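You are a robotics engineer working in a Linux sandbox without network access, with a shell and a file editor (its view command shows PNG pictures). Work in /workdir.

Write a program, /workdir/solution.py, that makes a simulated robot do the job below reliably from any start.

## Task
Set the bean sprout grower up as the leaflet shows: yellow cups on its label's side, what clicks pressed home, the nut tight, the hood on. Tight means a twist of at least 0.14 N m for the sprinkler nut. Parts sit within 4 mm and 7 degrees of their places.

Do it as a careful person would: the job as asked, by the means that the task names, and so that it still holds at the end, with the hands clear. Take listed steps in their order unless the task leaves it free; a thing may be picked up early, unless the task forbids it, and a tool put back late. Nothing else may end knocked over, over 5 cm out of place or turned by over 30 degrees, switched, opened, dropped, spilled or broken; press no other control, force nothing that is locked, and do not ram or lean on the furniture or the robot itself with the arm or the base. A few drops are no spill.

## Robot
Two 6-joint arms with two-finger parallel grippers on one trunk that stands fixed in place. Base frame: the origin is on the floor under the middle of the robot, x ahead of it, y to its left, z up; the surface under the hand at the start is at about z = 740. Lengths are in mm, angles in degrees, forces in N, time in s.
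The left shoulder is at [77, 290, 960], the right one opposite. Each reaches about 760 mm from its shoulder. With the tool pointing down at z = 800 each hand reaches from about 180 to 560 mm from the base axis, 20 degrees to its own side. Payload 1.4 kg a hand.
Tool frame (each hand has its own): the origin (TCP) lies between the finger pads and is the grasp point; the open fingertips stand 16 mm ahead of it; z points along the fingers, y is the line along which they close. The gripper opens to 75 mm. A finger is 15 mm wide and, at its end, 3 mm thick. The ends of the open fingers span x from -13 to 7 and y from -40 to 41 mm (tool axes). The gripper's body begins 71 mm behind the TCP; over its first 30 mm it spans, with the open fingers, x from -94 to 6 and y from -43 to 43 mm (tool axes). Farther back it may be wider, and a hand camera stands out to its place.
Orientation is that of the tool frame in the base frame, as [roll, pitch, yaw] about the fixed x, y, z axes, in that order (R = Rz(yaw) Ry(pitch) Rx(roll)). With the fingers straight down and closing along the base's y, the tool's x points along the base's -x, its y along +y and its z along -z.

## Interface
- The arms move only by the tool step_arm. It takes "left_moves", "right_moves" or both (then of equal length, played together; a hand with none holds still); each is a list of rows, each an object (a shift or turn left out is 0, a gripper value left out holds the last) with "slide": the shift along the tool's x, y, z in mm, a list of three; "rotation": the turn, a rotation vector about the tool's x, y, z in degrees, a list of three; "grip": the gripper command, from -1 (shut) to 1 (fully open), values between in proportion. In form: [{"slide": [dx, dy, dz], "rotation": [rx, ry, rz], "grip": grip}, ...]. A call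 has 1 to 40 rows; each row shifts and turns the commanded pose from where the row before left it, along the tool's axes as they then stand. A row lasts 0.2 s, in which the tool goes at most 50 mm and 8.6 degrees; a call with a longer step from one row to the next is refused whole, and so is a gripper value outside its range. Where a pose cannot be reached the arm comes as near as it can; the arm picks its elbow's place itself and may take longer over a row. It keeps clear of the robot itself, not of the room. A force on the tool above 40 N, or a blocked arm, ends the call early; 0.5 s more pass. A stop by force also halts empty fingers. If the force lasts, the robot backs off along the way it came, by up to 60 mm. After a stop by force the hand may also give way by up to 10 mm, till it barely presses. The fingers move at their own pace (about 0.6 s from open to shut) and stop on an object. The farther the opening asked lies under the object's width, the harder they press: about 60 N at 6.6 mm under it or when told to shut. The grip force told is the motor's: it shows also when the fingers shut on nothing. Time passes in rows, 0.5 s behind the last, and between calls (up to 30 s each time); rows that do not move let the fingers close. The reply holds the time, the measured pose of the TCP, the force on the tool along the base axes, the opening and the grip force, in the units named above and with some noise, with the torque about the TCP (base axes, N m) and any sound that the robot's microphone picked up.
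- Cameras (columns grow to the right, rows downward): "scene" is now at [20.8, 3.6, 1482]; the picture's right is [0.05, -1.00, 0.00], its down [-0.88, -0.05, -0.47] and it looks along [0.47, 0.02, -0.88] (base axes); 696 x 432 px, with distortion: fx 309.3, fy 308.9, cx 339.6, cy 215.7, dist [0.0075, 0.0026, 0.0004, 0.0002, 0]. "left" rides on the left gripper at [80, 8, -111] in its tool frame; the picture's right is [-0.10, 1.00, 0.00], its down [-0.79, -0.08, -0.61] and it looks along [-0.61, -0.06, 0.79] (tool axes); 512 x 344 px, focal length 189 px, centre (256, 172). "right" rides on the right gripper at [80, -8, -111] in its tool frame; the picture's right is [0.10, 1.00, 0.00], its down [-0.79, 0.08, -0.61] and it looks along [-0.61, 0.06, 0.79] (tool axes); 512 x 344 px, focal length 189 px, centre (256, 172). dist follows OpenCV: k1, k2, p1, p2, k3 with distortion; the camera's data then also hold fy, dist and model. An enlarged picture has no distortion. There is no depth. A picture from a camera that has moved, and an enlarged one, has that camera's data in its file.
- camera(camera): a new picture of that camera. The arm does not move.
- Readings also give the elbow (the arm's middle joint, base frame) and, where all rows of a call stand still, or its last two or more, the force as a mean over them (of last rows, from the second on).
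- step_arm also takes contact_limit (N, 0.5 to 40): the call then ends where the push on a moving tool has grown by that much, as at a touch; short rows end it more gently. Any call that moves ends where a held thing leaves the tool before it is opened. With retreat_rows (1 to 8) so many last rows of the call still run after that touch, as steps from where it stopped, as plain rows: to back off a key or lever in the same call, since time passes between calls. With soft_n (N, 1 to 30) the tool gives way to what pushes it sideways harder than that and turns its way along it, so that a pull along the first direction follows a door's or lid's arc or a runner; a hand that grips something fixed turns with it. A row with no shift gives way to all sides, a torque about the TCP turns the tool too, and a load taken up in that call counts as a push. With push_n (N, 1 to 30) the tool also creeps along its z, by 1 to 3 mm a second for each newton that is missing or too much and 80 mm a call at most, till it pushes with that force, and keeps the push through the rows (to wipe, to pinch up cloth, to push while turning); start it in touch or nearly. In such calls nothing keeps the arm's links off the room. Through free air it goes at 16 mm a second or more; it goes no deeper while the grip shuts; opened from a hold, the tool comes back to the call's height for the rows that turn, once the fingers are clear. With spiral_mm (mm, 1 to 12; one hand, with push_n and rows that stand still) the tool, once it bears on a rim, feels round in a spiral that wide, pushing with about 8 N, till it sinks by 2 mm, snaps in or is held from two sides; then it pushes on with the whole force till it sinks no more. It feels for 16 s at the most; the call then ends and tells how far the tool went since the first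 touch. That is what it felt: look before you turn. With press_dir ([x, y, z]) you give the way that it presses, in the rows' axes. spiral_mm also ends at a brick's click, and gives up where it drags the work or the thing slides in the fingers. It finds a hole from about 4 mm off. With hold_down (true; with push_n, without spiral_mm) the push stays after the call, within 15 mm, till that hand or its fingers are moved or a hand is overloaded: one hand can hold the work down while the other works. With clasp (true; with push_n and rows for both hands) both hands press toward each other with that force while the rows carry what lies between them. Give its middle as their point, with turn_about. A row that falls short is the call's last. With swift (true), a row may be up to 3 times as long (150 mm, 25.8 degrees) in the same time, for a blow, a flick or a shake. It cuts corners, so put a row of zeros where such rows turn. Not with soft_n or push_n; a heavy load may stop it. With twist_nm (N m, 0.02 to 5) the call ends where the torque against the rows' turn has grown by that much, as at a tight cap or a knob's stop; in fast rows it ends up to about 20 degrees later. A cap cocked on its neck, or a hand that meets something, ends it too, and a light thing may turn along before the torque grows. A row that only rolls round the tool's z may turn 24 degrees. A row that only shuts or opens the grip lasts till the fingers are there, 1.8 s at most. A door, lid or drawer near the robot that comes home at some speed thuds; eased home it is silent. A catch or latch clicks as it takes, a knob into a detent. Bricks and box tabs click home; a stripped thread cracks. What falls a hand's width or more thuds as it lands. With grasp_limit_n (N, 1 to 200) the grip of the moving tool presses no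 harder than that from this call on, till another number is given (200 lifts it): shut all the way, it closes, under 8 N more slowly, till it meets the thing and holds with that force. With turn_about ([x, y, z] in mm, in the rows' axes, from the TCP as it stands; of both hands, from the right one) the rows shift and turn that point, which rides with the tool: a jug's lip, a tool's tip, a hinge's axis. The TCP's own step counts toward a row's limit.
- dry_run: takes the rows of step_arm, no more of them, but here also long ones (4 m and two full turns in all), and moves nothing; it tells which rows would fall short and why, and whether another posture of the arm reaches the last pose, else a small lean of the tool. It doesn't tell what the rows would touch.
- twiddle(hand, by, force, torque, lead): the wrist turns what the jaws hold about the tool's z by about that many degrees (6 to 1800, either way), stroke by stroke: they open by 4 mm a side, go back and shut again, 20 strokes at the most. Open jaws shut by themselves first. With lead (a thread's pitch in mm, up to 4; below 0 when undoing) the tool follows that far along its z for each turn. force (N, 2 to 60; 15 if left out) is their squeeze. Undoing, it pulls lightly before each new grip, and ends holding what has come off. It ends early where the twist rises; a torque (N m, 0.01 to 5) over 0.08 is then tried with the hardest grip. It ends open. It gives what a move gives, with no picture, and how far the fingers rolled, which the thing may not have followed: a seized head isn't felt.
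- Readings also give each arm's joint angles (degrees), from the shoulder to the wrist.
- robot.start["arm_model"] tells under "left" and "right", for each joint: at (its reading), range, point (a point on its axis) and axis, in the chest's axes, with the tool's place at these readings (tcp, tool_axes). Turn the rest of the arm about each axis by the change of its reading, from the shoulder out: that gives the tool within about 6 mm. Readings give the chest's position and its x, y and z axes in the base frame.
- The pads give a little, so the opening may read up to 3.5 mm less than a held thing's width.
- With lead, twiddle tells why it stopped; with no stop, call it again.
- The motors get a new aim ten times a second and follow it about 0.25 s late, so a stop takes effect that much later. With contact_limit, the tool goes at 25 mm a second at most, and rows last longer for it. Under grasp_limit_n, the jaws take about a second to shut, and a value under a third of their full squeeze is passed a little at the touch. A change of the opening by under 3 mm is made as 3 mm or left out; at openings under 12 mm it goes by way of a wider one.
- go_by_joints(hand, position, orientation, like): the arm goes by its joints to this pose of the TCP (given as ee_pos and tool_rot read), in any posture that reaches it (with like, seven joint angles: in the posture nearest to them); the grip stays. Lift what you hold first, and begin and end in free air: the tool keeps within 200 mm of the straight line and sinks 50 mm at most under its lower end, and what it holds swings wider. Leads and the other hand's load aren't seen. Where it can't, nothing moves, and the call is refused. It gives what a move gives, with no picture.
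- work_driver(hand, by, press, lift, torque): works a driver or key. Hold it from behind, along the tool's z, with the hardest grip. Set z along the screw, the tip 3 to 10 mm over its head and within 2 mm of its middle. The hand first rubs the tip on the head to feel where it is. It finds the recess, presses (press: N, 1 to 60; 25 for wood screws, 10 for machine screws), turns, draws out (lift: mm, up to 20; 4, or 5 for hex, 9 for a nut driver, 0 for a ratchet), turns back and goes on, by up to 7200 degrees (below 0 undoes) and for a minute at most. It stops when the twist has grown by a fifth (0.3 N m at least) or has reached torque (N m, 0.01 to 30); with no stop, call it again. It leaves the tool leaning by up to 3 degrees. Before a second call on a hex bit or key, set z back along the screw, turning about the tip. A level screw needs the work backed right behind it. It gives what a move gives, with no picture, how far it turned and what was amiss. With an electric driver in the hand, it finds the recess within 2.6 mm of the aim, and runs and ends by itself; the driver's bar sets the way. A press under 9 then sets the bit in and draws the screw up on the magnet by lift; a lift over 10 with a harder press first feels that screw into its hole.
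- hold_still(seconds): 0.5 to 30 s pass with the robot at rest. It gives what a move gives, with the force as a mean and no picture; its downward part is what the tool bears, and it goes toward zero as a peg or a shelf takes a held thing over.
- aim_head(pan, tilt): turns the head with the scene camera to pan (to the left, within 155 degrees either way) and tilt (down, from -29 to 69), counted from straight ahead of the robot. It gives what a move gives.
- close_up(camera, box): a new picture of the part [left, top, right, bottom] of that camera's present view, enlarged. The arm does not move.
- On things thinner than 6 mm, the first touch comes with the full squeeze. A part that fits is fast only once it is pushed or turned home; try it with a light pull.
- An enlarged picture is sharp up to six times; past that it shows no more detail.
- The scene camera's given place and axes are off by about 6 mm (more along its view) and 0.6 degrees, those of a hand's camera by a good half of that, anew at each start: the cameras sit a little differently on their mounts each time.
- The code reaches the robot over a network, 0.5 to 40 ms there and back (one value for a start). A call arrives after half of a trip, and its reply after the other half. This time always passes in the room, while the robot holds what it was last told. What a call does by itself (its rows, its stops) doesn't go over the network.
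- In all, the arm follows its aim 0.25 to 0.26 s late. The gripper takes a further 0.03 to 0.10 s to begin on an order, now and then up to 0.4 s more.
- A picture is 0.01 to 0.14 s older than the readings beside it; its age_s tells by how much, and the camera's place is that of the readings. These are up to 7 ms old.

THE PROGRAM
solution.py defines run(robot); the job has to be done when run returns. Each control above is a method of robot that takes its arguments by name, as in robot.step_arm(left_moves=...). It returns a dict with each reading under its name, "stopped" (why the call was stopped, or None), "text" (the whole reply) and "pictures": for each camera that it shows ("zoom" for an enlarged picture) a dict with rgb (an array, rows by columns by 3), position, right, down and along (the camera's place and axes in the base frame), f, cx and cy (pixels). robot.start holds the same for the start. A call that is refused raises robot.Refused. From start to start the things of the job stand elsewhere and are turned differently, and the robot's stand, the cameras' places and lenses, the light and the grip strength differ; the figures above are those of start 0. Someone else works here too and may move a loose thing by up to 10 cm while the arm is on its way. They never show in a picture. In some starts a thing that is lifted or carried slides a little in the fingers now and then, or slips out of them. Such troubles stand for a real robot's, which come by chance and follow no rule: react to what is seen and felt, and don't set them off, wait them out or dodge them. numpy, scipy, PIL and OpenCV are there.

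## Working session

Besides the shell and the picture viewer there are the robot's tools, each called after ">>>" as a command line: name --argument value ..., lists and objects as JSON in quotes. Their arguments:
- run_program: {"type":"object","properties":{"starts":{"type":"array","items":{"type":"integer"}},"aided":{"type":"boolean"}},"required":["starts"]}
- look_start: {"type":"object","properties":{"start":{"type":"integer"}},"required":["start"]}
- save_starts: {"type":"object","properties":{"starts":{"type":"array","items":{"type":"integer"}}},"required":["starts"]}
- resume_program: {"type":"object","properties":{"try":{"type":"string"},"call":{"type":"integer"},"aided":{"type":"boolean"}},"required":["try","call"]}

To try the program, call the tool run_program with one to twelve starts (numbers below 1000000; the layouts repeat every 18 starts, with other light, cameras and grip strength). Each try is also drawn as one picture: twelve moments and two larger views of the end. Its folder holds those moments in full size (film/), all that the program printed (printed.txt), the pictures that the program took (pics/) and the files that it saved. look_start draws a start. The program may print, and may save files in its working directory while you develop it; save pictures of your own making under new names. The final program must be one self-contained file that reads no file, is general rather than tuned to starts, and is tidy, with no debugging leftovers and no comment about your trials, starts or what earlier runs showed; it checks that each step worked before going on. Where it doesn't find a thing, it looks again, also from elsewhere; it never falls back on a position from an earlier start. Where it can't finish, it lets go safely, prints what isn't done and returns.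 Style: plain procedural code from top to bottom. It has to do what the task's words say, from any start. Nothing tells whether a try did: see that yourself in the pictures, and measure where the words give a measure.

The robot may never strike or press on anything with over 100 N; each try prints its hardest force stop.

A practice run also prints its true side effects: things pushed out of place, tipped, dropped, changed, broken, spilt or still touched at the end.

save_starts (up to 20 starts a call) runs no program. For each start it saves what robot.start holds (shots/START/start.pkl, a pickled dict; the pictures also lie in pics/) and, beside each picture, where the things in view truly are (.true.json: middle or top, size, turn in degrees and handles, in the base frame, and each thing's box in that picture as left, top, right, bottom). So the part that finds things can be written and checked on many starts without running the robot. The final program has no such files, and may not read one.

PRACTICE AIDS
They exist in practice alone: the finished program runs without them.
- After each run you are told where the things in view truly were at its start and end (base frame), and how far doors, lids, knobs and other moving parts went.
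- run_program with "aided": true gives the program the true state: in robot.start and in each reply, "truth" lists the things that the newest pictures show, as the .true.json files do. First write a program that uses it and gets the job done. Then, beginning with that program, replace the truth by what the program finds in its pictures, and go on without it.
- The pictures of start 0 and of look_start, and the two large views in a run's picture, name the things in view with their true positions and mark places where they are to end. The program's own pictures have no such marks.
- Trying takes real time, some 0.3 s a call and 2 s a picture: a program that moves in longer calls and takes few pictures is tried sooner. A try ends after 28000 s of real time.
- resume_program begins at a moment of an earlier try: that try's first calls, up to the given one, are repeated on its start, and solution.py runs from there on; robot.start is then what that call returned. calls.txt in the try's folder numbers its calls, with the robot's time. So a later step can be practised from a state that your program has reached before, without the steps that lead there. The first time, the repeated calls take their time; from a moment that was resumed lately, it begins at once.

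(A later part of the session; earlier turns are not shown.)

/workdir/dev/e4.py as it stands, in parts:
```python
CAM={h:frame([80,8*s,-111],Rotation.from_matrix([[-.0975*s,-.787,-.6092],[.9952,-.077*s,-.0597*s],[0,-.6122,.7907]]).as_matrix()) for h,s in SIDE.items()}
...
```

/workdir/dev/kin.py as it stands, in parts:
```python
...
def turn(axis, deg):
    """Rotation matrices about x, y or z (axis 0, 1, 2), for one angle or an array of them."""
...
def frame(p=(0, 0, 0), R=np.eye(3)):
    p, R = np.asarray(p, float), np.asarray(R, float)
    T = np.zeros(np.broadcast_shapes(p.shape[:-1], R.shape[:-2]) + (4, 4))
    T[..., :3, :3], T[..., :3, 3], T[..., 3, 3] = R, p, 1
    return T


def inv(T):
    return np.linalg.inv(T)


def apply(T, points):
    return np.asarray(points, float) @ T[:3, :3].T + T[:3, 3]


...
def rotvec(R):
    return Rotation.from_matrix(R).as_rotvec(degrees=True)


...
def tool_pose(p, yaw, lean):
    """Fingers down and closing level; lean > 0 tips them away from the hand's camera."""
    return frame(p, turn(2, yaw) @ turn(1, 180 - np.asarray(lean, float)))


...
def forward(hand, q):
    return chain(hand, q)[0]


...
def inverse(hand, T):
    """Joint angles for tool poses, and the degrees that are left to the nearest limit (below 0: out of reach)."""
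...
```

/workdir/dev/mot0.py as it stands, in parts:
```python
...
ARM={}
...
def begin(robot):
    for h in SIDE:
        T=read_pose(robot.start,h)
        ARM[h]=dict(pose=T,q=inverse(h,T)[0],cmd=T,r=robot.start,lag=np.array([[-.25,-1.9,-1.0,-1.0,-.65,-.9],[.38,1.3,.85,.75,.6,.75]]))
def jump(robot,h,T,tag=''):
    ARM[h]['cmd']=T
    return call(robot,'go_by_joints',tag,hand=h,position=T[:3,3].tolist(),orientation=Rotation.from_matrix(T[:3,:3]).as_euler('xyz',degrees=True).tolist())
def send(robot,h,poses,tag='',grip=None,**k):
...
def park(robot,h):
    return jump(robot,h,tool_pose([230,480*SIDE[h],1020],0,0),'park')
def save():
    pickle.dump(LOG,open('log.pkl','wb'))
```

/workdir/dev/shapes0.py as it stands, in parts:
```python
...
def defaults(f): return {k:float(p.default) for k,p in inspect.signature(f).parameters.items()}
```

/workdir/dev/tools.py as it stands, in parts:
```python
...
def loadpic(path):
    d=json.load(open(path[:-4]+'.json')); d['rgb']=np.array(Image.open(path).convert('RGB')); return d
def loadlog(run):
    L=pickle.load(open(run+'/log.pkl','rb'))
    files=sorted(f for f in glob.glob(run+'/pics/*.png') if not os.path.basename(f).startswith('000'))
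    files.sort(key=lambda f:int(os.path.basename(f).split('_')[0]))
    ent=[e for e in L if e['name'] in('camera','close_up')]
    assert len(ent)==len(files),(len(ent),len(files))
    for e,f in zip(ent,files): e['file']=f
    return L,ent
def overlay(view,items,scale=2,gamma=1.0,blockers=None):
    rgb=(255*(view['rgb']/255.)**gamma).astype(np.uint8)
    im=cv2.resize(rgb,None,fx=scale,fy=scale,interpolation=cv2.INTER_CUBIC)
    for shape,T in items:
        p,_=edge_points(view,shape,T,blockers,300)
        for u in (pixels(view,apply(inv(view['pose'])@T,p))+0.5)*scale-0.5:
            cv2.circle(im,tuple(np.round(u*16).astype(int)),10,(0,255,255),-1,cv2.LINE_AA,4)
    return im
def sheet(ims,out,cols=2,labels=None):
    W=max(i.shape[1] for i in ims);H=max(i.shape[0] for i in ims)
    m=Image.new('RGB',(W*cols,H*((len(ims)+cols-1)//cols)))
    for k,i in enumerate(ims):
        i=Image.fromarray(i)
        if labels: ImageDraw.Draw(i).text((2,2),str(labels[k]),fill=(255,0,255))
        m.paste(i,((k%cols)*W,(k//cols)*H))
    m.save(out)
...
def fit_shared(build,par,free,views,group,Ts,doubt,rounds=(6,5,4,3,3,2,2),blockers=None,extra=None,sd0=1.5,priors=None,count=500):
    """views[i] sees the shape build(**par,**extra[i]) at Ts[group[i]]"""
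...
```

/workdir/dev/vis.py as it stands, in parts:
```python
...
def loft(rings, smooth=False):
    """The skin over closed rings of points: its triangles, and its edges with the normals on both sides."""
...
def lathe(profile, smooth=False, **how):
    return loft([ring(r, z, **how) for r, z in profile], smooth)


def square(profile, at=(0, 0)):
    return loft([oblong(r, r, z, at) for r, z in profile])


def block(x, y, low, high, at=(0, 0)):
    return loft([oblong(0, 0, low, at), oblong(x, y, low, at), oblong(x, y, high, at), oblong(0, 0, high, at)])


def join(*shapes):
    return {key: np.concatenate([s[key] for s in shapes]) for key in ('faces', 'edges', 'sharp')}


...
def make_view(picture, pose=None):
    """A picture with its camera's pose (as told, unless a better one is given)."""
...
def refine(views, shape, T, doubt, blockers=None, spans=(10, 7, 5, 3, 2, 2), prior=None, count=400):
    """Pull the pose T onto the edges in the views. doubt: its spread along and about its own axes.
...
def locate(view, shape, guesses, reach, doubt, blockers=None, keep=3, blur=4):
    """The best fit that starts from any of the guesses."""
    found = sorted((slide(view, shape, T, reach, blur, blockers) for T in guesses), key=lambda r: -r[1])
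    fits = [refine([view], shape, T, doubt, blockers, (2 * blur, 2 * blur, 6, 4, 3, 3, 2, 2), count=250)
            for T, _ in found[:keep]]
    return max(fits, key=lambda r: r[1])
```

View /tmp/a.png

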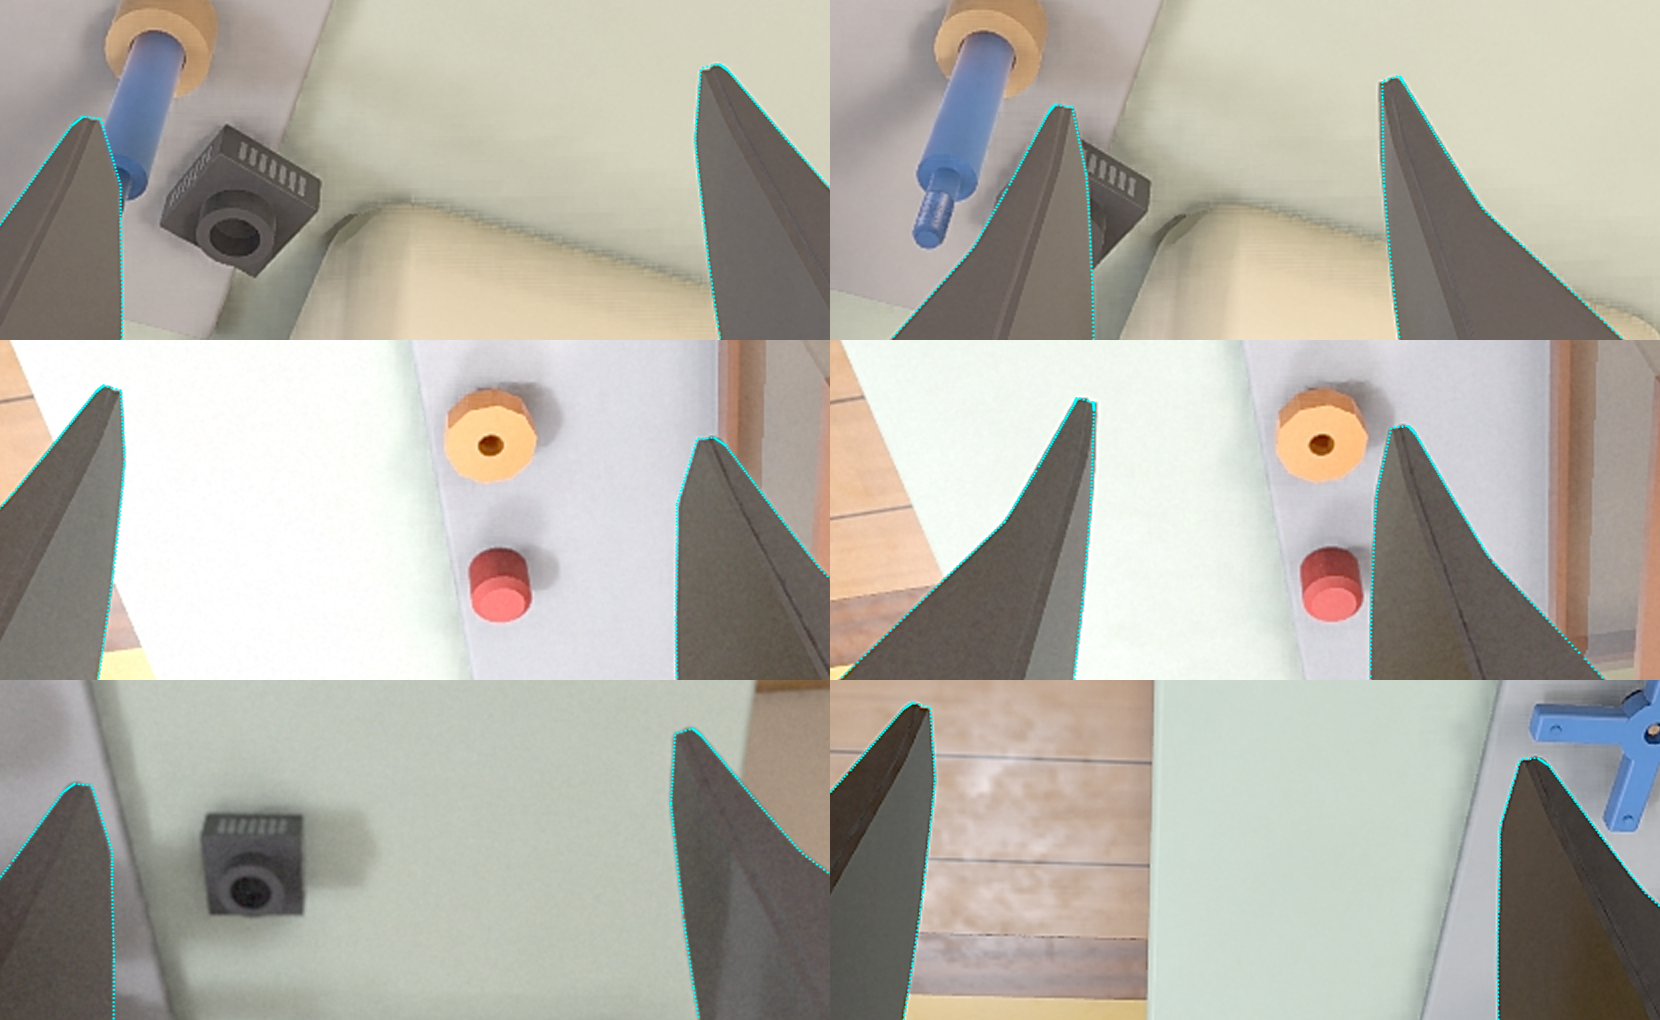

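```bash
cd /workdir && cat >> dev/shapes0.py <<'E'
FINGER=[(-45,-65,20.4,4,6),(-30,-45,14.1,2,6),(-15,-28,7.7,.35,6),(-4.2,-22,5.5,.45,6),(3,-16,4.3,.25,6),(11.1,-9,2.9,.35,6),(16,-7,2.95,.8,4.2)]
def fingers(w):
    rings=np.array([[[x1,t,z],[x0,g+.5,z],[x0,g,z],[x1-.5,g,z]] for z,x0,t,g,x1 in FINGER])+[0,w/2,0]
    rings=np.concatenate([rings,np.tile(rings[-1].mean(0),(1,4,1))])
    return join(loft(rings,True),loft(rings[:,::-1]*[1,-1,1],True))
E
cat > dev/c5.py <<'E'
for f in ('kin','vis','tools','shapes0'): exec(open('dev/%s.py'%f).read())
def tank(sh=38,oh=92,lo=85.1,lt=47,lc=83.7,li=82,top=50,fl=6,pz=40,pi=70,so=23.7,si=21.5,sz=13,sy=-48,sr=5,s1=13,s2=16,sr2=3.5,sx=0):
    return join(square([(0,0),(oh,0),(oh,sh),(lo,sh),(lo,lt),(lc,top),(li,top),(li,fl),(0,fl)]),
        square([(so+1,fl),(so,fl),(so,sz),(si,sz),(si,fl),(si-1,fl)]),
        lathe([(0,fl),(sr,fl),(sr,s1),(sr2,s2),(0,s2)],at=(sx,sy),sides=20),
        *[block((li-pi)/2,(li-pi)/2,fl,pz,(a*(li+pi)/2,b*(li+pi)/2)) for a in(1,-1) for b in(1,-1)])
par=defaults(tank);S=tank(**par)
views=[];group=[];Ts=[];bl=[];meta=[]
for run in sorted(glob.glob('runs/007_start*')):
    L,E=loadlog(run)
    P=[e['P'] for e in E if e['tag']=='stank'][0];T0=frame([P[0],P[1],749]);cam={}
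    for e in E:
        if e['tag']=='fing':
            h=e['args']['camera'];T=locate(make_view(loadpic(e['file']),CAM[h]),fingers(75),[np.eye(4)],9,[2.5,2.5,3,.3,.3,.3])[0];cam[h]=inv(T)@CAM[h]
        if e['tag'] in('tank','tank2','tank3'):
            h=e['hand'];tool=e['arm'][h]['pose'];v=make_view(loadpic(e['file']),tool@cam[h]);b=apply(tool,fingers(76)['faces'])
            if e['tag']=='tank':
                T,sc,_=locate(v,S,[T0@frame(R=turn(2,a)) for a in(-9,-6,-3,0,3,6,9)],30,[15,15,15,4,4,4],b,blur=6)
                print(run[-7:],h,round(sc,2),T[:3,3]-T0[:3,3],rotvec(T[:3,:3]))
                if sc>.3: Ts.append(T);meta.append((run,h,tool,cam[h],T0))
            if sc>.3: views.append(v);group.append(len(Ts)-1);bl.append(b)
pickle.dump((views,group,Ts,bl,meta),open('/tmp/tankviews.pkl','wb'))
E
time python3 dev/c5.py
```

```text
_start0 left 0.57 [3.97 3.47 0.58] [ 0.33  0.42 -5.98]
_start0 left 0.6 [3.2  4.69 2.13] [ 1.15  0.96 -5.71]
_start0 right 0.52 [-3.16  1.09  1.82] [ 0.31  1.58 -4.28]
_start0 right 0.61 [-1.25  0.16  1.83] [ 1.2   0.95 -3.84]
start14 left 0.34 [-0.99  1.59 -1.63] [-1.27 -1.18 -3.46]
start14 left 0.39 [ 6.38 15.61 -2.34] [-0.42  0.93 -2.29]
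start14 right 0.54 [ 0.55 -1.44  0.75] [0.33 0.79 0.99]
start14 right 0.57 [ 1.04 -1.69  0.66] [0.21 0.74 1.  ]
start15 left 0.58 [ 2.34 -5.71  5.23] [-1.22 -0.91 -1.25]
start15 left 0.53 [ 1.31 -4.15  4.75] [-0.92 -0.89 -1.21]
start15 right 0.56 [8.34 2.51 3.72] [-0.46 -2.41  4.62]
start15 right 0.55 [4.55 1.4  3.41] [-1.15 -2.23  4.51]
start16 left 0.55 [-3.72  8.62 -1.1 ] [1.63 2.59 4.05]
start16 left 0.57 [-0.48  4.35 -2.87] [1.81 2.03 4.27]
start16 right 0.54 [ 4.65  4.58 11.42] [-0.   -1.08 -0.11]
start16 right 0.63 [3.9  5.09 7.89] [-0.63 -2.44 -0.32]
start17 left 0.55 [-3.16 13.04 -3.69] [ 1.41  3.51 -2.86]
start17 left 0.59 [-0.26 12.53 -4.64] [ 2.72  3.29 -2.22]
start17 right 0.62 [4.5  1.28 4.97] [-0.29 -1.18  0.56]
start17 right 0.61 [3.   1.28 5.33] [-0.36 -1.44  0.27]
_start2 left 0.48 [ 4.81 -2.   -0.72] [-1.7  -1.87  0.52]
_start2 left 0.5 [ 2.36 -1.07  1.92] [-2.05 -0.74  0.76]
_start2 right 0.63 [3.92 1.18 3.74] [-0.28 -0.14  2.94]
_start2 right 0.61 [ 3.04 -0.05  3.2 ] [-0.13 -0.19  2.89]
_start3 left 0.52 [  6.04 -19.2   10.44] [-3.29 -3.02  0.38]
_start3 left 0.55 [  2.59 -16.88   7.77] [-2.07 -3.3   0.23]
_start3 right 0.58 [ 0.47 -3.63  1.07] [-0.63  1.15  1.19]
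_start3 right 0.56 [ 1.   -3.96  0.96] [-0.74  1.04  1.01]
_start4 left 0.58 [-1.19 -2.22 -5.39] [-1.15  1.5   2.4 ]
_start4 left 0.4 [-1.26  0.49 -1.43] [0.6  1.66 1.06]
_start4 right 0.43 [ -4.84 -11.06  -6.12] [-2.02  1.03 -3.76]
_start4 right 0.66 [ -0.71 -10.11  -0.79] [-0.94  2.77 -2.95]
_start6 left 0.57 [-3.61 10.29 -7.63] [0.88 4.11 0.78]
_start6 left 0.57 [-1.41  7.88 -7.92] [1.05 3.54 0.83]
_start6 right 0.61 [-0.02 -2.51  0.96] [0.09 1.03 2.07]
_start6 right 0.57 [ 0.41 -0.77 -0.03] [-0.28 -0.17  2.15]
_start7 left 0.28 [ -3.59 -25.27  14.17] [-3.67 -2.39  3.65]
_start7 left 0.33 [  3.71 -20.95  13.5 ] [-2.43 -2.41  4.48]
_start7 right 0.55 [-0.83 -1.86  0.19] [0.54 1.23 0.07]
_start7 right 0.59 [-0.18 -1.92  0.21] [0.73 1.01 0.05]
_start9 left 0.41 [ -3.06 -13.96   7.96] [-1.16 -1.73 -0.21]
_start9 left 0.44 [ 4.16 -7.78  0.53] [-3.62 -0.62 -0.13]
_start9 right 0.52 [ 2.19 10.09  9.87] [ 2.76 -2.54  0.31]
_start9 right 0.44 [0.18 7.67 6.8 ] [ 0.63 -1.69 -0.12]
real	0m11.113s
user	0m9.513s
sys	0m1.715s
```

```bash
cd /workdir && cat > dev/c6.py <<'E'
for f in ('kin','vis','tools','shapes0'): exec(open('dev/%s.py'%f).read())
exec(open('dev/c5.py').read().split('\n',1)[1].split('views=[]')[0])
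views,group,Ts,bl,meta=pickle.load(open('/tmp/tankviews.pkl','rb'))
free=[k for k in par if k not in('oh',)]
par,Ts=fit_shared(tank,par,free,views,group,Ts,[15,15,15,4,4,4],(5,4,4,3,3,2,2),blockers=bl,sd0=.3,count=300)
S=tank(**par)
sc=[refine([v],S,Ts[g],[.01]*6,b,(2,))[1] for v,g,b in zip(views,group,bl)]
print(np.array(sc).reshape(-1,3).T)
o=np.argsort(sc[::3])
sheet([overlay(views[3*i+k],[(S,Ts[i])],1,0.6,bl[3*i]) for i in (o[0],o[2],o[-1]) for k in range(3)],'/tmp/a.png',3)
E
time python3 dev/c6.py
```

```text
sh=36.73(0.16) lo=85.06(0.04) lt=47.95(0.20) lc=83.50(0.03) li=82.11(0.03) top=50.81(0.12) fl=5.85(0.12) pz=39.35(0.12) pi=70.16(0.05) so=23.67(0.02) si=21.47(0.02) sz=12.84(0.12) sy=-48.08(0.04) sr=4.98(0.05) s1=13.39(0.20) s2=15.74(0.14) sr2=3.62(0.04) sx=0.20(0.07) score 0.55 min 0.10
[[0.63 0.68 0.53 0.67 0.34 0.37 0.54 0.58 0.58 0.57 0.55 0.57 0.6  0.55 0.66 0.74 0.57 0.56 0.67 0.69 0.49 0.51 0.65 0.69 0.63 0.68 0.62 0.64 0.66 0.49 0.39 0.76 0.65 0.61 0.68 0.6  0.31 0.55 0.61
  0.38 0.44 0.56 0.4 ]
 [0.62 0.66 0.51 0.68 0.27 0.25 0.63 0.57 0.65 0.59 0.65 0.58 0.63 0.55 0.5  0.65 0.64 0.5  0.68 0.7  0.59 0.56 0.67 0.69 0.65 0.67 0.67 0.68 0.65 0.51 0.5  0.71 0.64 0.62 0.69 0.62 0.17 0.64 0.61
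  0.21 0.37 0.64 0.39]
 [0.62 0.59 0.57 0.7  0.31 0.32 0.6  0.49 0.61 0.51 0.53 0.5  0.5  0.35 0.5  0.53 0.59 0.37 0.66 0.61 0.52 0.17 0.59 0.66 0.61 0.61 0.52 0.64 0.61 0.22 0.19 0.63 0.57 0.57 0.64 0.5  0.11 0.49 0.5
  0.38 0.31 0.56 0.26]]
real	0m6.326s
user	0m6.010s
sys	0m0.812s
```

View /tmp/a.png

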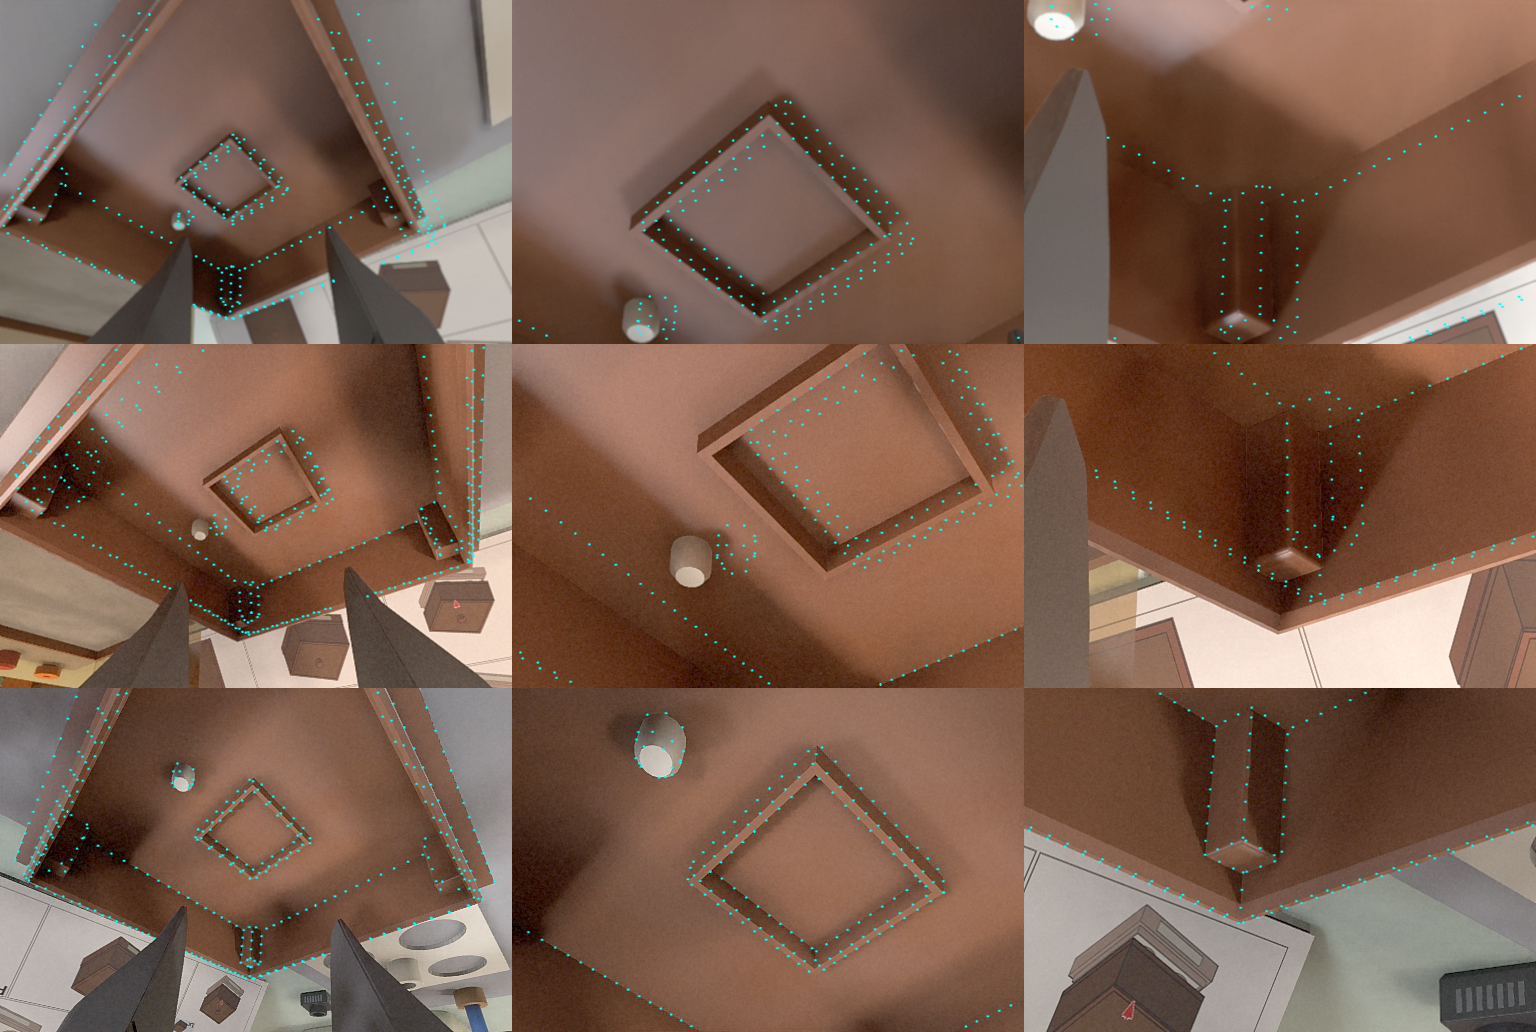

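```bash
cd /workdir && grep -ho '"name": "sprouter tank"[^}]*' -r shots runs --include=*.true.json | sort | uniq | head -3; grep -h "sprouter tank" -r runs/*/printed.txt | head -2
cat > dev/c7.py <<'E'
for f in ('kin','vis','tools','shapes0'): exec(open('dev/%s.py'%f).read())
exec(open('dev/c5.py').read().split('\n',1)[1].split('views=[]')[0])
import time
views,group,Ts,bl,meta=pickle.load(open('/tmp/tankviews.pkl','rb'))
par.update(sh=37,lo=85,lt=48,lc=83.5,top=51,pz=39.5,so=23.6,si=21.4,s1=13.5,sr2=3.6);S=tank(**par)
rng=np.random.default_rng(0)
for i,(run,h,tool,cam,T0) in enumerate(meta):
    v=views[3*i];t=time.time();q=inverse(h,tool)[0]
    G=[tool@inv(forward(h,q+rng.normal(size=6)*[1,1,1,2,2,3.5]))@T0 for k in range(40)]
    T,sc,_=locate(v,S,G,25,[15,15,15,4,4,4],bl[3*i],keep=6,blur=5)
    print('%.2f %.1f'%(sc,np.linalg.norm(T[:3,3]-Ts[i][:3,3])),end=' | ');Ts[i]=T
print(time.time()-t)
free=[k for k in par if k not in('li','fl')]
par,Ts=fit_shared(tank,par,free,views,group,Ts,[15,15,15,4,4,4],(5,4,4,3,3,2,2,2,2),blockers=bl,sd0=.3,count=300)
pickle.dump((views,group,Ts,bl,meta),open('/tmp/tankviews2.pkl','wb'))
E
time python3 dev/c7.py
```

```text
"name": "sprouter tank", "centre": [430.0, 0.0, 774.0], "size": [184.0, 184.0, 50.0], "yaw": -90.0, "tilt": 0, "foot_top_z": [749.0, 799.0], "box": [266, 100, 373, 185]
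"name": "sprouter tank", "centre": [430.0, 0.0, 774.0], "size": [184.0, 184.0, 50.0], "yaw": -90.0, "tilt": 0, "foot_top_z": [749.0, 799.0], "box": [336, 152, 410, 224]
"name": "sprouter tank", "centre": [430.0, 0.0, 774.0], "size": [184.0, 184.0, 50.0], "yaw": -90.0, "tilt": 0, "foot_top_z": [749.0, 799.0], "box": [79, 103, 214, 203]
0.65 0.9 | 0.68 0.6 | 0.66 1.8 | 0.67 0.4 | 0.61 13.8 | 0.52 15.4 | 0.56 0.5 | 0.59 0.3 | 0.58 0.7 | 0.57 0.6 | 0.55 0.9 | 0.48 4.7 | 0.61 0.9 | 0.61 1.0 | 0.72 3.8 | 0.74 0.4 | 0.61 0.6 | 0.65 1.5 | 0.68 0.6 | 0.70 0.4 | 0.50 1.7 | 0.52 0.9 | 0.68 0.5 | 0.69 0.3 | 0.66 2.2 | 0.67 0.6 | 0.60 0.7 | 0.63 0.5 | 0.66 0.4 | 0.65 4.4 | 0.68 4.6 | 0.74 0.3 | 0.65 0.3 | 0.67 0.6 | 0.69 0.5 | 0.63 1.3 | 0.54 9.9 | 0.58 0.6 | 0.62 0.4 | 0.67 10.2 | 0.70 4.5 | 0.58 0.7 | 0.43 3.8 | 0.270709753036499
sh=36.81(0.12) oh=91.85(0.03) lo=84.91(0.03) lt=48.33(0.14) lc=83.39(0.02) top=51.02(0.03) pz=39.44(0.06) pi=70.28(0.04) so=23.63(0.01) si=21.44(0.01) sz=13.08(0.04) sy=-47.95(0.04) sr=5.05(0.03) s1=13.68(0.14) s2=16.19(0.10) sr2=3.60(0.04) sx=0.06(0.06) score 0.61 min 0.25
real	0m20.506s
user	0m17.227s
sys	0m3.506s
```

```bash
cd /workdir
cat > dev/e5.py <<'E'
def run(robot):
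    begin(robot);h='left';a=ARM[h]
    park(robot,'right')
    T=tool_pose([480,30,880],-32,30)
    jump(robot,h,T);q0=inverse(h,T)[0];out=[]
    W=np.array([.25,1.2,.7,.9,.6,.65])
    def go(c,tag,n=1,rest=0):
        A=inverse(h,a['cmd'])[0]
        send(robot,h,[forward(h,A+(c-A)*k/n) for k in range(1,n+1)]+[forward(h,c)]*rest,tag);out.append((tag,c,a['q'].copy(),a['r']['t']))
    go(q0-2*W,'init',3,3)
    for s in np.arange(-2,1.6,.08): go(q0+s*W,'up')
    go(q0+s*W,'wait',1,10)
    for s in np.arange(s,-1.6,-.08): go(q0+s*W,'down')
    go(q0+s*W,'wait',1,10)
    for d in (3,.5,.3,.2,.5,1,.1,.1,-2.2,-.2,-.2,-1,2.2,.2,-2.2,2.1,-2.1,2.0,.1,.1):
        s+=d;go(q0+s*W,'step',1);go(q0+s*W,'again',1)
    for d in (-3,-.3,-.3,2.3,.3,.3,-2.3,2.3):
        s+=d;go(q0+s*W,'ramp',5);go(q0+s*W,'again',1)
    pickle.dump(out,open('steps.pkl','wb'));save()
E
cat dev/kin.py dev/mot0.py dev/e5.py > solution.py
```

```text
(no output)
```

>>> run_program --starts '[0,3]'

```text
start 0: the program ran to its end; ended at 123 s after 146 calls; force stops 0; side effects: none; picture: runs/008_start0/film.png
truly, at the start (base frame, mm): cup deck middle [451.0, 197.0, 764.0], turned -90.0 degrees; soybean cup middle [287.0, 322.0, 776.0], turned -100.0 degrees; bean weight middle [305.0, 155.0, 764.0], turned -90.0 degrees; soybean cup middle [329.0, -155.0, 776.0], turned 39.0 degrees; bean weight middle [243.0, 77.0, 763.0], turned -180.0 degrees; mung bean cup middle [306.0, -241.0, 776.0], turned -90.0 degrees; bean weight middle [255.0, 2.0, 764.0], turned 113.0 degrees; mung bean cup middle [305.0, 240.0, 776.0], turned -90.0 degrees; bean weight middle [305.0, -76.0, 764.0], turned -90.0 degrees; sprinkler cross middle [305.0, -355.0, 762.0], turned -90.0 degrees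; smoked hood middle [480.0, -222.0, 813.0], turned -90.0 degrees; drain cap middle [515.0, -393.0, 759.0], turned -2.0 degrees; water pump middle [505.0, 402.0, 764.0], turned 162.0 degrees; riser pipe middle [450.0, 362.0, 802.0], turned -90.0 degrees; sprinkler nut middle [450.0, -389.0, 756.0], turned 2.0 degrees; grey sprouter board middle [420.0, 0.0, 754.0], turned -90.0 degrees
truly, at the end (base frame, mm): cup deck middle [451.0, 197.0, 764.0], turned -90.0 degrees; soybean cup middle [287.0, 322.0, 776.0], turned -100.0 degrees; bean weight middle [305.0, 155.0, 764.0], turned -90.0 degrees; soybean cup middle [329.0, -155.0, 776.0], turned 39.0 degrees; bean weight middle [243.0, 77.0, 763.0], turned -180.0 degrees; mung bean cup middle [306.0, -241.0, 776.0], turned -90.0 degrees; bean weight middle [255.0, 2.0, 764.0], turned 113.0 degrees; mung bean cup middle [305.0, 240.0, 776.0], turned -90.0 degrees; bean weight middle [305.0, -76.0, 764.0], turned -90.0 degrees; sprinkler cross middle [305.0, -355.0, 762.0], turned -90.0 degrees; smoked hood middle [480.0, -222.0, 813.0], turned -90.0 degrees; drain cap middle [515.0, -393.0, 759.0], turned -2.0 degrees; water pump middle [505.0, 402.0, 764.0], turned 162.0 degrees; riser pipe middle [450.0, 362.0, 802.0], turned -90.0 degrees; sprinkler nut middle [450.0, -389.0, 756.0], turned 2.0 degrees; sprouter tank middle [480.0, 0.0, 774.0], turned -90.0 degrees

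start 3: the program ran to its end; ended at 119 s after 146 calls; force stops 0; side effects: none; picture: runs/008_start3/film.png
truly, at the start (base frame, mm): cup deck middle [430.0, 225.0, 764.0], turned -90.0 degrees; soybean cup middle [302.0, 496.0, 767.0], turned 22.0 degrees; bean weight middle [211.0, 149.0, 764.0], turned 101.0 degrees; soybean cup middle [255.0, -160.0, 776.0], turned -90.0 degrees; bean weight middle [255.0, 78.0, 764.0], turned -90.0 degrees; mung bean cup middle [255.0, -250.0, 776.0], turned -90.0 degrees; bean weight middle [255.0, 1.0, 764.0], turned -90.0 degrees; mung bean cup middle [336.0, 402.0, 776.0], turned -180.0 degrees; bean weight middle [191.0, -84.0, 762.0], turned -148.0 degrees; sprinkler cross middle [255.0, -355.0, 762.0], turned -90.0 degrees; smoked hood middle [430.0, -222.0, 813.0], turned -90.0 degrees; drain cap middle [487.0, -431.0, 751.0], turned 179.0 degrees; water pump middle [510.0, 381.0, 764.0], turned -134.0 degrees; riser pipe middle [400.0, 362.0, 802.0], turned -90.0 degrees; sprinkler nut middle [335.0, -420.0, 751.0], turned 1.0 degrees; sprouter tank middle [430.0, 0.0, 774.0], turned -90.0 degrees
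truly, at the end (base frame, mm): cup deck middle [430.0, 225.0, 764.0], turned -90.0 degrees; soybean cup middle [302.0, 496.0, 767.0], turned 22.0 degrees; bean weight middle [211.0, 149.0, 764.0], turned 101.0 degrees; soybean cup middle [255.0, -160.0, 776.0], turned -90.0 degrees; bean weight middle [255.0, 78.0, 764.0], turned -90.0 degrees; mung bean cup middle [255.0, -250.0, 776.0], turned -90.0 degrees; bean weight middle [255.0, 1.0, 764.0], turned -90.0 degrees; mung bean cup middle [336.0, 402.0, 776.0], turned -180.0 degrees; bean weight middle [191.0, -84.0, 762.0], turned -148.0 degrees; sprinkler cross middle [255.0, -355.0, 762.0], turned -90.0 degrees; smoked hood middle [430.0, -222.0, 813.0], turned -90.0 degrees; drain cap middle [487.0, -431.0, 751.0], turned 179.0 degrees; water pump middle [510.0, 381.0, 764.0], turned -134.0 degrees; riser pipe middle [400.0, 362.0, 802.0], turned -90.0 degrees; sprinkler nut middle [335.0, -420.0, 751.0], turned 1.0 degrees; sprouter tank middle [430.0, 0.0, 774.0], turned -90.0 degrees
```

```bash
cd /workdir && cat > dev/t.py <<'E'
import pickle,numpy as np
np.set_printoptions(precision=2,suppress=True,linewidth=200)
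o=pickle.load(open('runs/008_start0/steps.pkl','rb'))
for k,(tag,c,q,t) in enumerate(o):
    if k and (tag not in('up','down') or k%3==0 or 38<k<46): print(k,tag,'dc %.2f'%((c-o[k-1][1])[1]/1.2),'lag',c-q,'dq',q-o[k-1][2])
E
python3 dev/t.py
```

```text
3 up dc 0.08 lag [-0.27 -1.39 -0.47 -0.68 -0.3  -0.49] dq [ 0.01  0.06 -0.08 -0.17 -0.   -0.01]
6 up dc 0.08 lag [-0.19 -1.07 -0.3  -0.4  -0.27 -0.36] dq [ 0.   -0.01 -0.01  0.02  0.    0.  ]
9 up dc 0.08 lag [-0.15 -0.78 -0.14 -0.19 -0.11 -0.18] dq [-0.05  0.   -0.02  0.02  0.07 -0.04]
12 up dc 0.08 lag [-0.13 -0.46 -0.04  0.07  0.   -0.08] dq [ 0.04 -0.02  0.03 -0.01 -0.02 -0.03]
15 up dc 0.08 lag [-0.09 -0.14  0.03  0.35  0.15  0.09] dq [ 0.03 -0.    0.02 -0.02 -0.02 -0.02]
18 up dc 0.08 lag [ 0.04  0.1  -0.16  0.46  0.16  0.19] dq [-0.12  0.    0.02 -0.02  0.11  0.01]
21 up dc 0.08 lag [ 0.    0.4  -0.05  0.73  0.3   0.35] dq [0. 0. 0. 0. 0. 0.]
24 up dc 0.08 lag [-0.    0.62  0.22  0.52  0.48  0.56] dq [ 0.07 -0.02  0.05 -0.03 -0.04 -0.06]
27 up dc 0.08 lag [0.05 0.93 0.2  0.8  0.53 0.55] dq [ 0.05 -0.01  0.07 -0.06 -0.07  0.05]
30 up dc 0.08 lag [0.13 1.12 0.24 0.74 0.41 0.6 ] dq [ 0.01 -0.01  0.03 -0.03 -0.01 -0.01]
33 up dc 0.08 lag [0.12 1.09 0.26 0.71 0.44 0.73] dq [ 0.02  0.24 -0.1   0.36  0.04  0.07]
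36 up dc 0.08 lag [0.13 1.3  0.31 0.94 0.61 0.92] dq [ 0.01 -0.03  0.1  -0.07 -0.01 -0.01]
39 up dc 0.08 lag [0.23 1.33 0.27 1.01 0.44 0.52] dq [-0.02  0.26  0.04  0.11  0.2   0.02]
40 up dc 0.08 lag [0.22 1.37 0.4  0.96 0.51 0.6 ] dq [ 0.03  0.06 -0.08  0.12 -0.02 -0.03]
41 up dc 0.08 lag [0.25 1.48 0.26 1.12 0.55 0.65] dq [-0.01 -0.01  0.2  -0.09  0.    0.01]
42 up dc 0.08 lag [0.27 1.25 0.33 1.   0.41 0.69] dq [-0.    0.33 -0.01  0.19  0.19  0.01]
43 up dc 0.08 lag [0.2  1.38 0.3  1.12 0.55 0.73] dq [ 0.09 -0.04  0.08 -0.05 -0.09  0.01]
44 up dc 0.08 lag [0.22 1.52 0.22 1.29 0.6  0.79] dq [ 0.01 -0.04  0.14 -0.1  -0.   -0.01]
45 up dc 0.08 lag [0.26 1.07 0.35 0.83 0.51 0.55] dq [-0.02  0.54 -0.07  0.53  0.14  0.29]
46 wait dc 0.00 lag [0.25 1.01 0.4  0.73 0.47 0.47] dq [ 0.01  0.06 -0.06  0.1   0.04  0.08]
48 down dc -0.08 lag [0.19 0.97 0.22 0.74 0.54 0.46] dq [ 0.03 -0.04  0.1  -0.06 -0.12 -0.03]
51 down dc -0.08 lag [0.11 0.68 0.07 0.5  0.41 0.32] dq [ 0.04  0.01 -0.04  0.03 -0.12 -0.04]
54 down dc -0.08 lag [ 0.07  0.4  -0.09  0.27  0.26  0.14] dq [-0.02  0.02 -0.04  0.02  0.01  0.02]
57 down dc -0.08 lag [-0.01  0.1  -0.22  0.03  0.17  0.09] dq [ 0.02  0.02 -0.03  0.01 -0.05 -0.1 ]
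60 down dc -0.08 lag [-0.06 -0.2  -0.31 -0.25 -0.03 -0.16] dq [ 0.   -0.01  0.02 -0.01  0.05  0.09]
63 down dc -0.08 lag [-0.1  -0.5  -0.5  -0.34 -0.03 -0.24] dq [ 0.05 -0.   -0.02  0.02 -0.13 -0.05]
66 down dc -0.08 lag [-0.06 -0.75 -0.52 -0.53 -0.18 -0.4 ] dq [-0.05  0.03 -0.2   0.08  0.02  0.04]
69 down dc -0.08 lag [-0.07 -1.03 -0.61 -0.43 -0.31 -0.5 ] dq [-0.05  0.03 -0.09  0.06 -0.02 -0.04]
72 down dc -0.08 lag [-0.09 -1.29 -0.72 -0.63 -0.48 -0.53] dq [-0.03  0.03 -0.12  0.09 -0.03 -0.06]
75 down dc -0.08 lag [-0.17 -1.54 -0.67 -0.42 -0.58 -0.57] dq [-0.01 -0.   -0.05  0.05  0.01  0.01]
78 down dc -0.08 lag [-0.22 -1.7  -0.66 -0.62 -0.43 -0.56] dq [ 0.02 -0.1   0.   -0.01 -0.01 -0.2 ]
81 down dc -0.08 lag [-0.19 -1.8  -0.87 -0.69 -0.62 -0.78] dq [-0.04 -0.16  0.09 -0.13  0.02  0.03]
84 down dc -0.08 lag [-0.21 -1.62 -0.84 -0.67 -0.49 -0.63] dq [-0.02  0.01 -0.07  0.05  0.01  0.02]
87 wait dc 0.00 lag [-0.24 -1.67 -0.6  -0.8  -0.55 -0.65] dq [-0.04 -0.02 -0.08 -0.01  0.02  0.03]
88 step dc 3.00 lag [0.27 1.22 0.83 0.97 0.59 0.79] dq [0.23 0.71 0.66 0.93 0.66 0.51]
89 again dc 0.00 lag [0.26 1.02 0.66 0.73 0.56 0.72] dq [0.02 0.2  0.17 0.23 0.03 0.08]
90 step dc 0.50 lag [0.36 1.05 0.94 0.62 0.7  0.88] dq [0.03 0.57 0.07 0.57 0.16 0.17]
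91 again dc 0.00 lag [0.33 1.04 0.87 0.6  0.71 0.9 ] dq [ 0.02  0.01  0.07  0.02 -0.01 -0.02]
92 step dc 0.30 lag [0.16 1.46 0.46 0.93 0.93 0.95] dq [ 0.25 -0.06  0.62 -0.06 -0.04  0.14]
93 again dc 0.00 lag [0.19 1.35 0.49 0.8  0.64 0.75] dq [-0.03  0.11 -0.03  0.12  0.3   0.2 ]
94 step dc 0.20 lag [0.25 1.21 0.5  0.78 0.59 0.49] dq [-0.02  0.38  0.13  0.2   0.16  0.38]
95 again dc 0.00 lag [0.22 1.23 0.44 0.83 0.66 0.43] dq [ 0.03 -0.03  0.07 -0.04 -0.07  0.06]
96 step dc 0.50 lag [0.37 1.4  0.12 1.25 0.46 0.45] dq [-0.02  0.43  0.67  0.02  0.5   0.31]
97 again dc 0.00 lag [0.36 1.24 0.21 1.13 0.38 0.45] dq [ 0.01  0.17 -0.09  0.12  0.09 -0.01]
98 step dc 1.00 lag [0.25 1.18 0.47 1.1  0.65 0.74] dq [0.35 1.26 0.44 0.92 0.33 0.37]
99 again dc 0.00 lag [0.23 1.07 0.57 0.8  0.53 0.67] dq [ 0.03  0.11 -0.1   0.3   0.11  0.07]
100 step dc 0.10 lag [0.24 1.27 0.07 0.99 0.62 0.74] dq [ 0.01 -0.08  0.58 -0.09 -0.02 -0.01]
101 again dc 0.00 lag [0.23 1.29 0.01 1.03 0.62 0.74] dq [ 0.   -0.02  0.06 -0.04 -0.   -0.  ]
102 step dc 0.10 lag [0.21 1.21 0.21 0.79 0.68 0.75] dq [ 0.05  0.2  -0.13  0.33 -0.    0.05]
103 again dc 0.00 lag [0.18 1.22 0.16 0.82 0.69 0.78] dq [ 0.02 -0.01  0.05 -0.04 -0.01 -0.02]
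104 step dc -2.20 lag [-0.16 -1.34 -0.9  -0.8  -0.44 -0.55] dq [-0.21 -0.07 -0.48 -0.36 -0.19 -0.1 ]
105 again dc 0.00 lag [-0.17 -1.3  -0.9  -0.65 -0.44 -0.54] dq [ 0.01 -0.04 -0.   -0.15  0.   -0.01]
106 step dc -0.20 lag [-0.19 -1.55 -0.45 -0.81 -0.56 -0.59] dq [-0.03  0.01 -0.59 -0.02 -0.   -0.07]
107 again dc 0.00 lag [-0.11 -1.57 -0.4  -0.63 -0.6  -0.66] dq [-0.08  0.03 -0.05 -0.17  0.04  0.07]
108 step dc -0.20 lag [-0.15 -1.82 -0.47 -0.77 -0.73 -0.81] dq [-0.02  0.01 -0.07 -0.04  0.01  0.01]
109 again dc 0.00 lag [-0.15 -1.74 -0.58 -0.64 -0.74 -0.8 ] dq [ 0.   -0.08  0.11 -0.13  0.   -0.01]
110 step dc -1.00 lag [-0.33 -1.66 -0.79 -0.99 -0.87 -0.84] dq [-0.07 -1.29 -0.49 -0.55 -0.47 -0.61]
111 again dc 0.00 lag [-0.33 -1.54 -0.73 -0.76 -0.75 -0.56] dq [ 0.   -0.11 -0.06 -0.23 -0.12 -0.28]
112 step dc 2.20 lag [-0.02  1.07  0.68  0.58  0.47  0.81] dq [0.24 0.02 0.14 0.64 0.1  0.06]
113 again dc 0.00 lag [-0.    1.08  0.64  0.6   0.38  0.61] dq [-0.02 -0.01  0.04 -0.02  0.09  0.2 ]
114 step dc 0.20 lag [0.02 1.26 0.51 0.71 0.48 0.67] dq [0.03 0.06 0.28 0.06 0.02 0.07]
115 again dc 0.00 lag [-0.01  1.18  0.53  0.68  0.59  0.69] dq [ 0.02  0.09 -0.03  0.04 -0.11 -0.02]
116 step dc -2.20 lag [-0.28 -1.36 -1.   -0.91 -0.53 -0.71] dq [-0.27 -0.1  -0.01 -0.39 -0.19 -0.03]
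117 again dc 0.00 lag [-0.28 -1.27 -1.09 -0.51 -0.5  -0.61] dq [ 0.   -0.1   0.1  -0.4  -0.03 -0.1 ]
118 step dc 2.10 lag [0.08 1.18 0.3  1.03 0.56 0.71] dq [0.16 0.08 0.08 0.35 0.2  0.04]
119 again dc 0.00 lag [0.08 1.11 0.42 0.88 0.56 0.71] dq [-0.01  0.07 -0.12  0.15 -0.    0.01]
120 step dc -2.10 lag [-0.22 -1.31 -0.82 -0.84 -0.59 -0.58] dq [-0.22 -0.1  -0.23 -0.17 -0.12 -0.08]
121 again dc 0.00 lag [-0.21 -1.31 -0.77 -0.88 -0.59 -0.59] dq [-0.01 -0.   -0.04  0.05  0.    0.01]
122 step dc 2.00 lag [0.07 1.   0.61 0.81 0.48 0.64] dq [0.22 0.09 0.01 0.1  0.13 0.07]
123 again dc 0.00 lag [0.07 0.98 0.62 0.73 0.49 0.64] dq [ 0.    0.02 -0.01  0.09 -0.   -0.  ]
124 step dc 0.10 lag [0.07 1.12 0.63 0.85 0.57 0.54] dq [ 0.03 -0.02  0.06 -0.04 -0.03  0.16]
125 again dc 0.00 lag [0.06 1.06 0.72 0.73 0.58 0.55] dq [ 0.01  0.07 -0.09  0.12 -0.01 -0.  ]
126 step dc 0.10 lag [0.13 1.18 0.72 0.68 0.43 0.57] dq [-0.04 -0.    0.07  0.14  0.21  0.04]
127 again dc 0.00 lag [0.17 1.21 0.62 0.74 0.27 0.44] dq [-0.05 -0.03  0.09 -0.06  0.16  0.13]
128 ramp dc -3.00 lag [-0.4  -1.77 -0.79 -1.13 -0.54 -0.73] dq [-0.17 -0.63 -0.68 -0.83 -0.99 -0.78]
129 again dc 0.00 lag [-0.39 -1.72 -0.72 -0.95 -0.35 -0.74] dq [-0.01 -0.05 -0.07 -0.18 -0.19  0.01]
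130 ramp dc -0.30 lag [-0.28 -1.93 -0.64 -0.95 -0.6  -0.64] dq [-0.18 -0.15 -0.29 -0.27  0.07 -0.29]
131 again dc 0.00 lag [-0.27 -1.88 -0.71 -0.83 -0.61 -0.66] dq [-0.02 -0.05  0.07 -0.12  0.01  0.01]
132 ramp dc -0.30 lag [-0.31 -1.73 -0.84 -0.6  -0.59 -0.61] dq [-0.04 -0.52 -0.08 -0.5  -0.21 -0.24]
133 again dc 0.00 lag [-0.31 -1.72 -0.79 -0.64 -0.54 -0.52] dq [-0.   -0.   -0.04  0.05 -0.05 -0.09]
134 ramp dc 2.30 lag [0.02 0.93 0.69 0.85 0.63 0.92] dq [0.25 0.1  0.13 0.58 0.21 0.05]
135 again dc 0.00 lag [-0.01  0.95  0.61  0.91  0.7   0.86] dq [ 0.03 -0.02  0.08 -0.06 -0.07  0.06]
136 ramp dc 0.30 lag [0.18 1.19 0.37 1.13 0.3  0.5 ] dq [-0.12  0.12  0.45  0.05  0.57  0.55]
137 again dc 0.00 lag [0.17 1.16 0.41 1.03 0.31 0.51] dq [ 0.01  0.03 -0.04  0.1  -0.01 -0.01]
138 ramp dc 0.30 lag [0.18 1.22 0.15 0.87 0.51 0.66] dq [ 0.07  0.3   0.47  0.43 -0.02  0.05]
139 again dc 0.00 lag [0.18 1.15 0.27 0.72 0.51 0.65] dq [-0.01  0.07 -0.12  0.15 -0.    0.01]
140 ramp dc -2.30 lag [-0.17 -1.55 -0.72 -1.13 -0.66 -0.76] dq [-0.22 -0.06 -0.62 -0.22 -0.21 -0.08]
141 again dc 0.00 lag [-0.17 -1.57 -0.65 -1.17 -0.66 -0.76] dq [-0.    0.02 -0.06  0.04  0.    0.  ]
142 ramp dc 2.30 lag [0.2  1.13 0.59 0.92 0.38 0.64] dq [ 0.2   0.06  0.37 -0.01  0.33  0.09]
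143 again dc 0.00 lag [0.13 1.24 0.18 1.02 0.52 0.71] dq [ 0.07 -0.11  0.41 -0.11 -0.14 -0.06]
```

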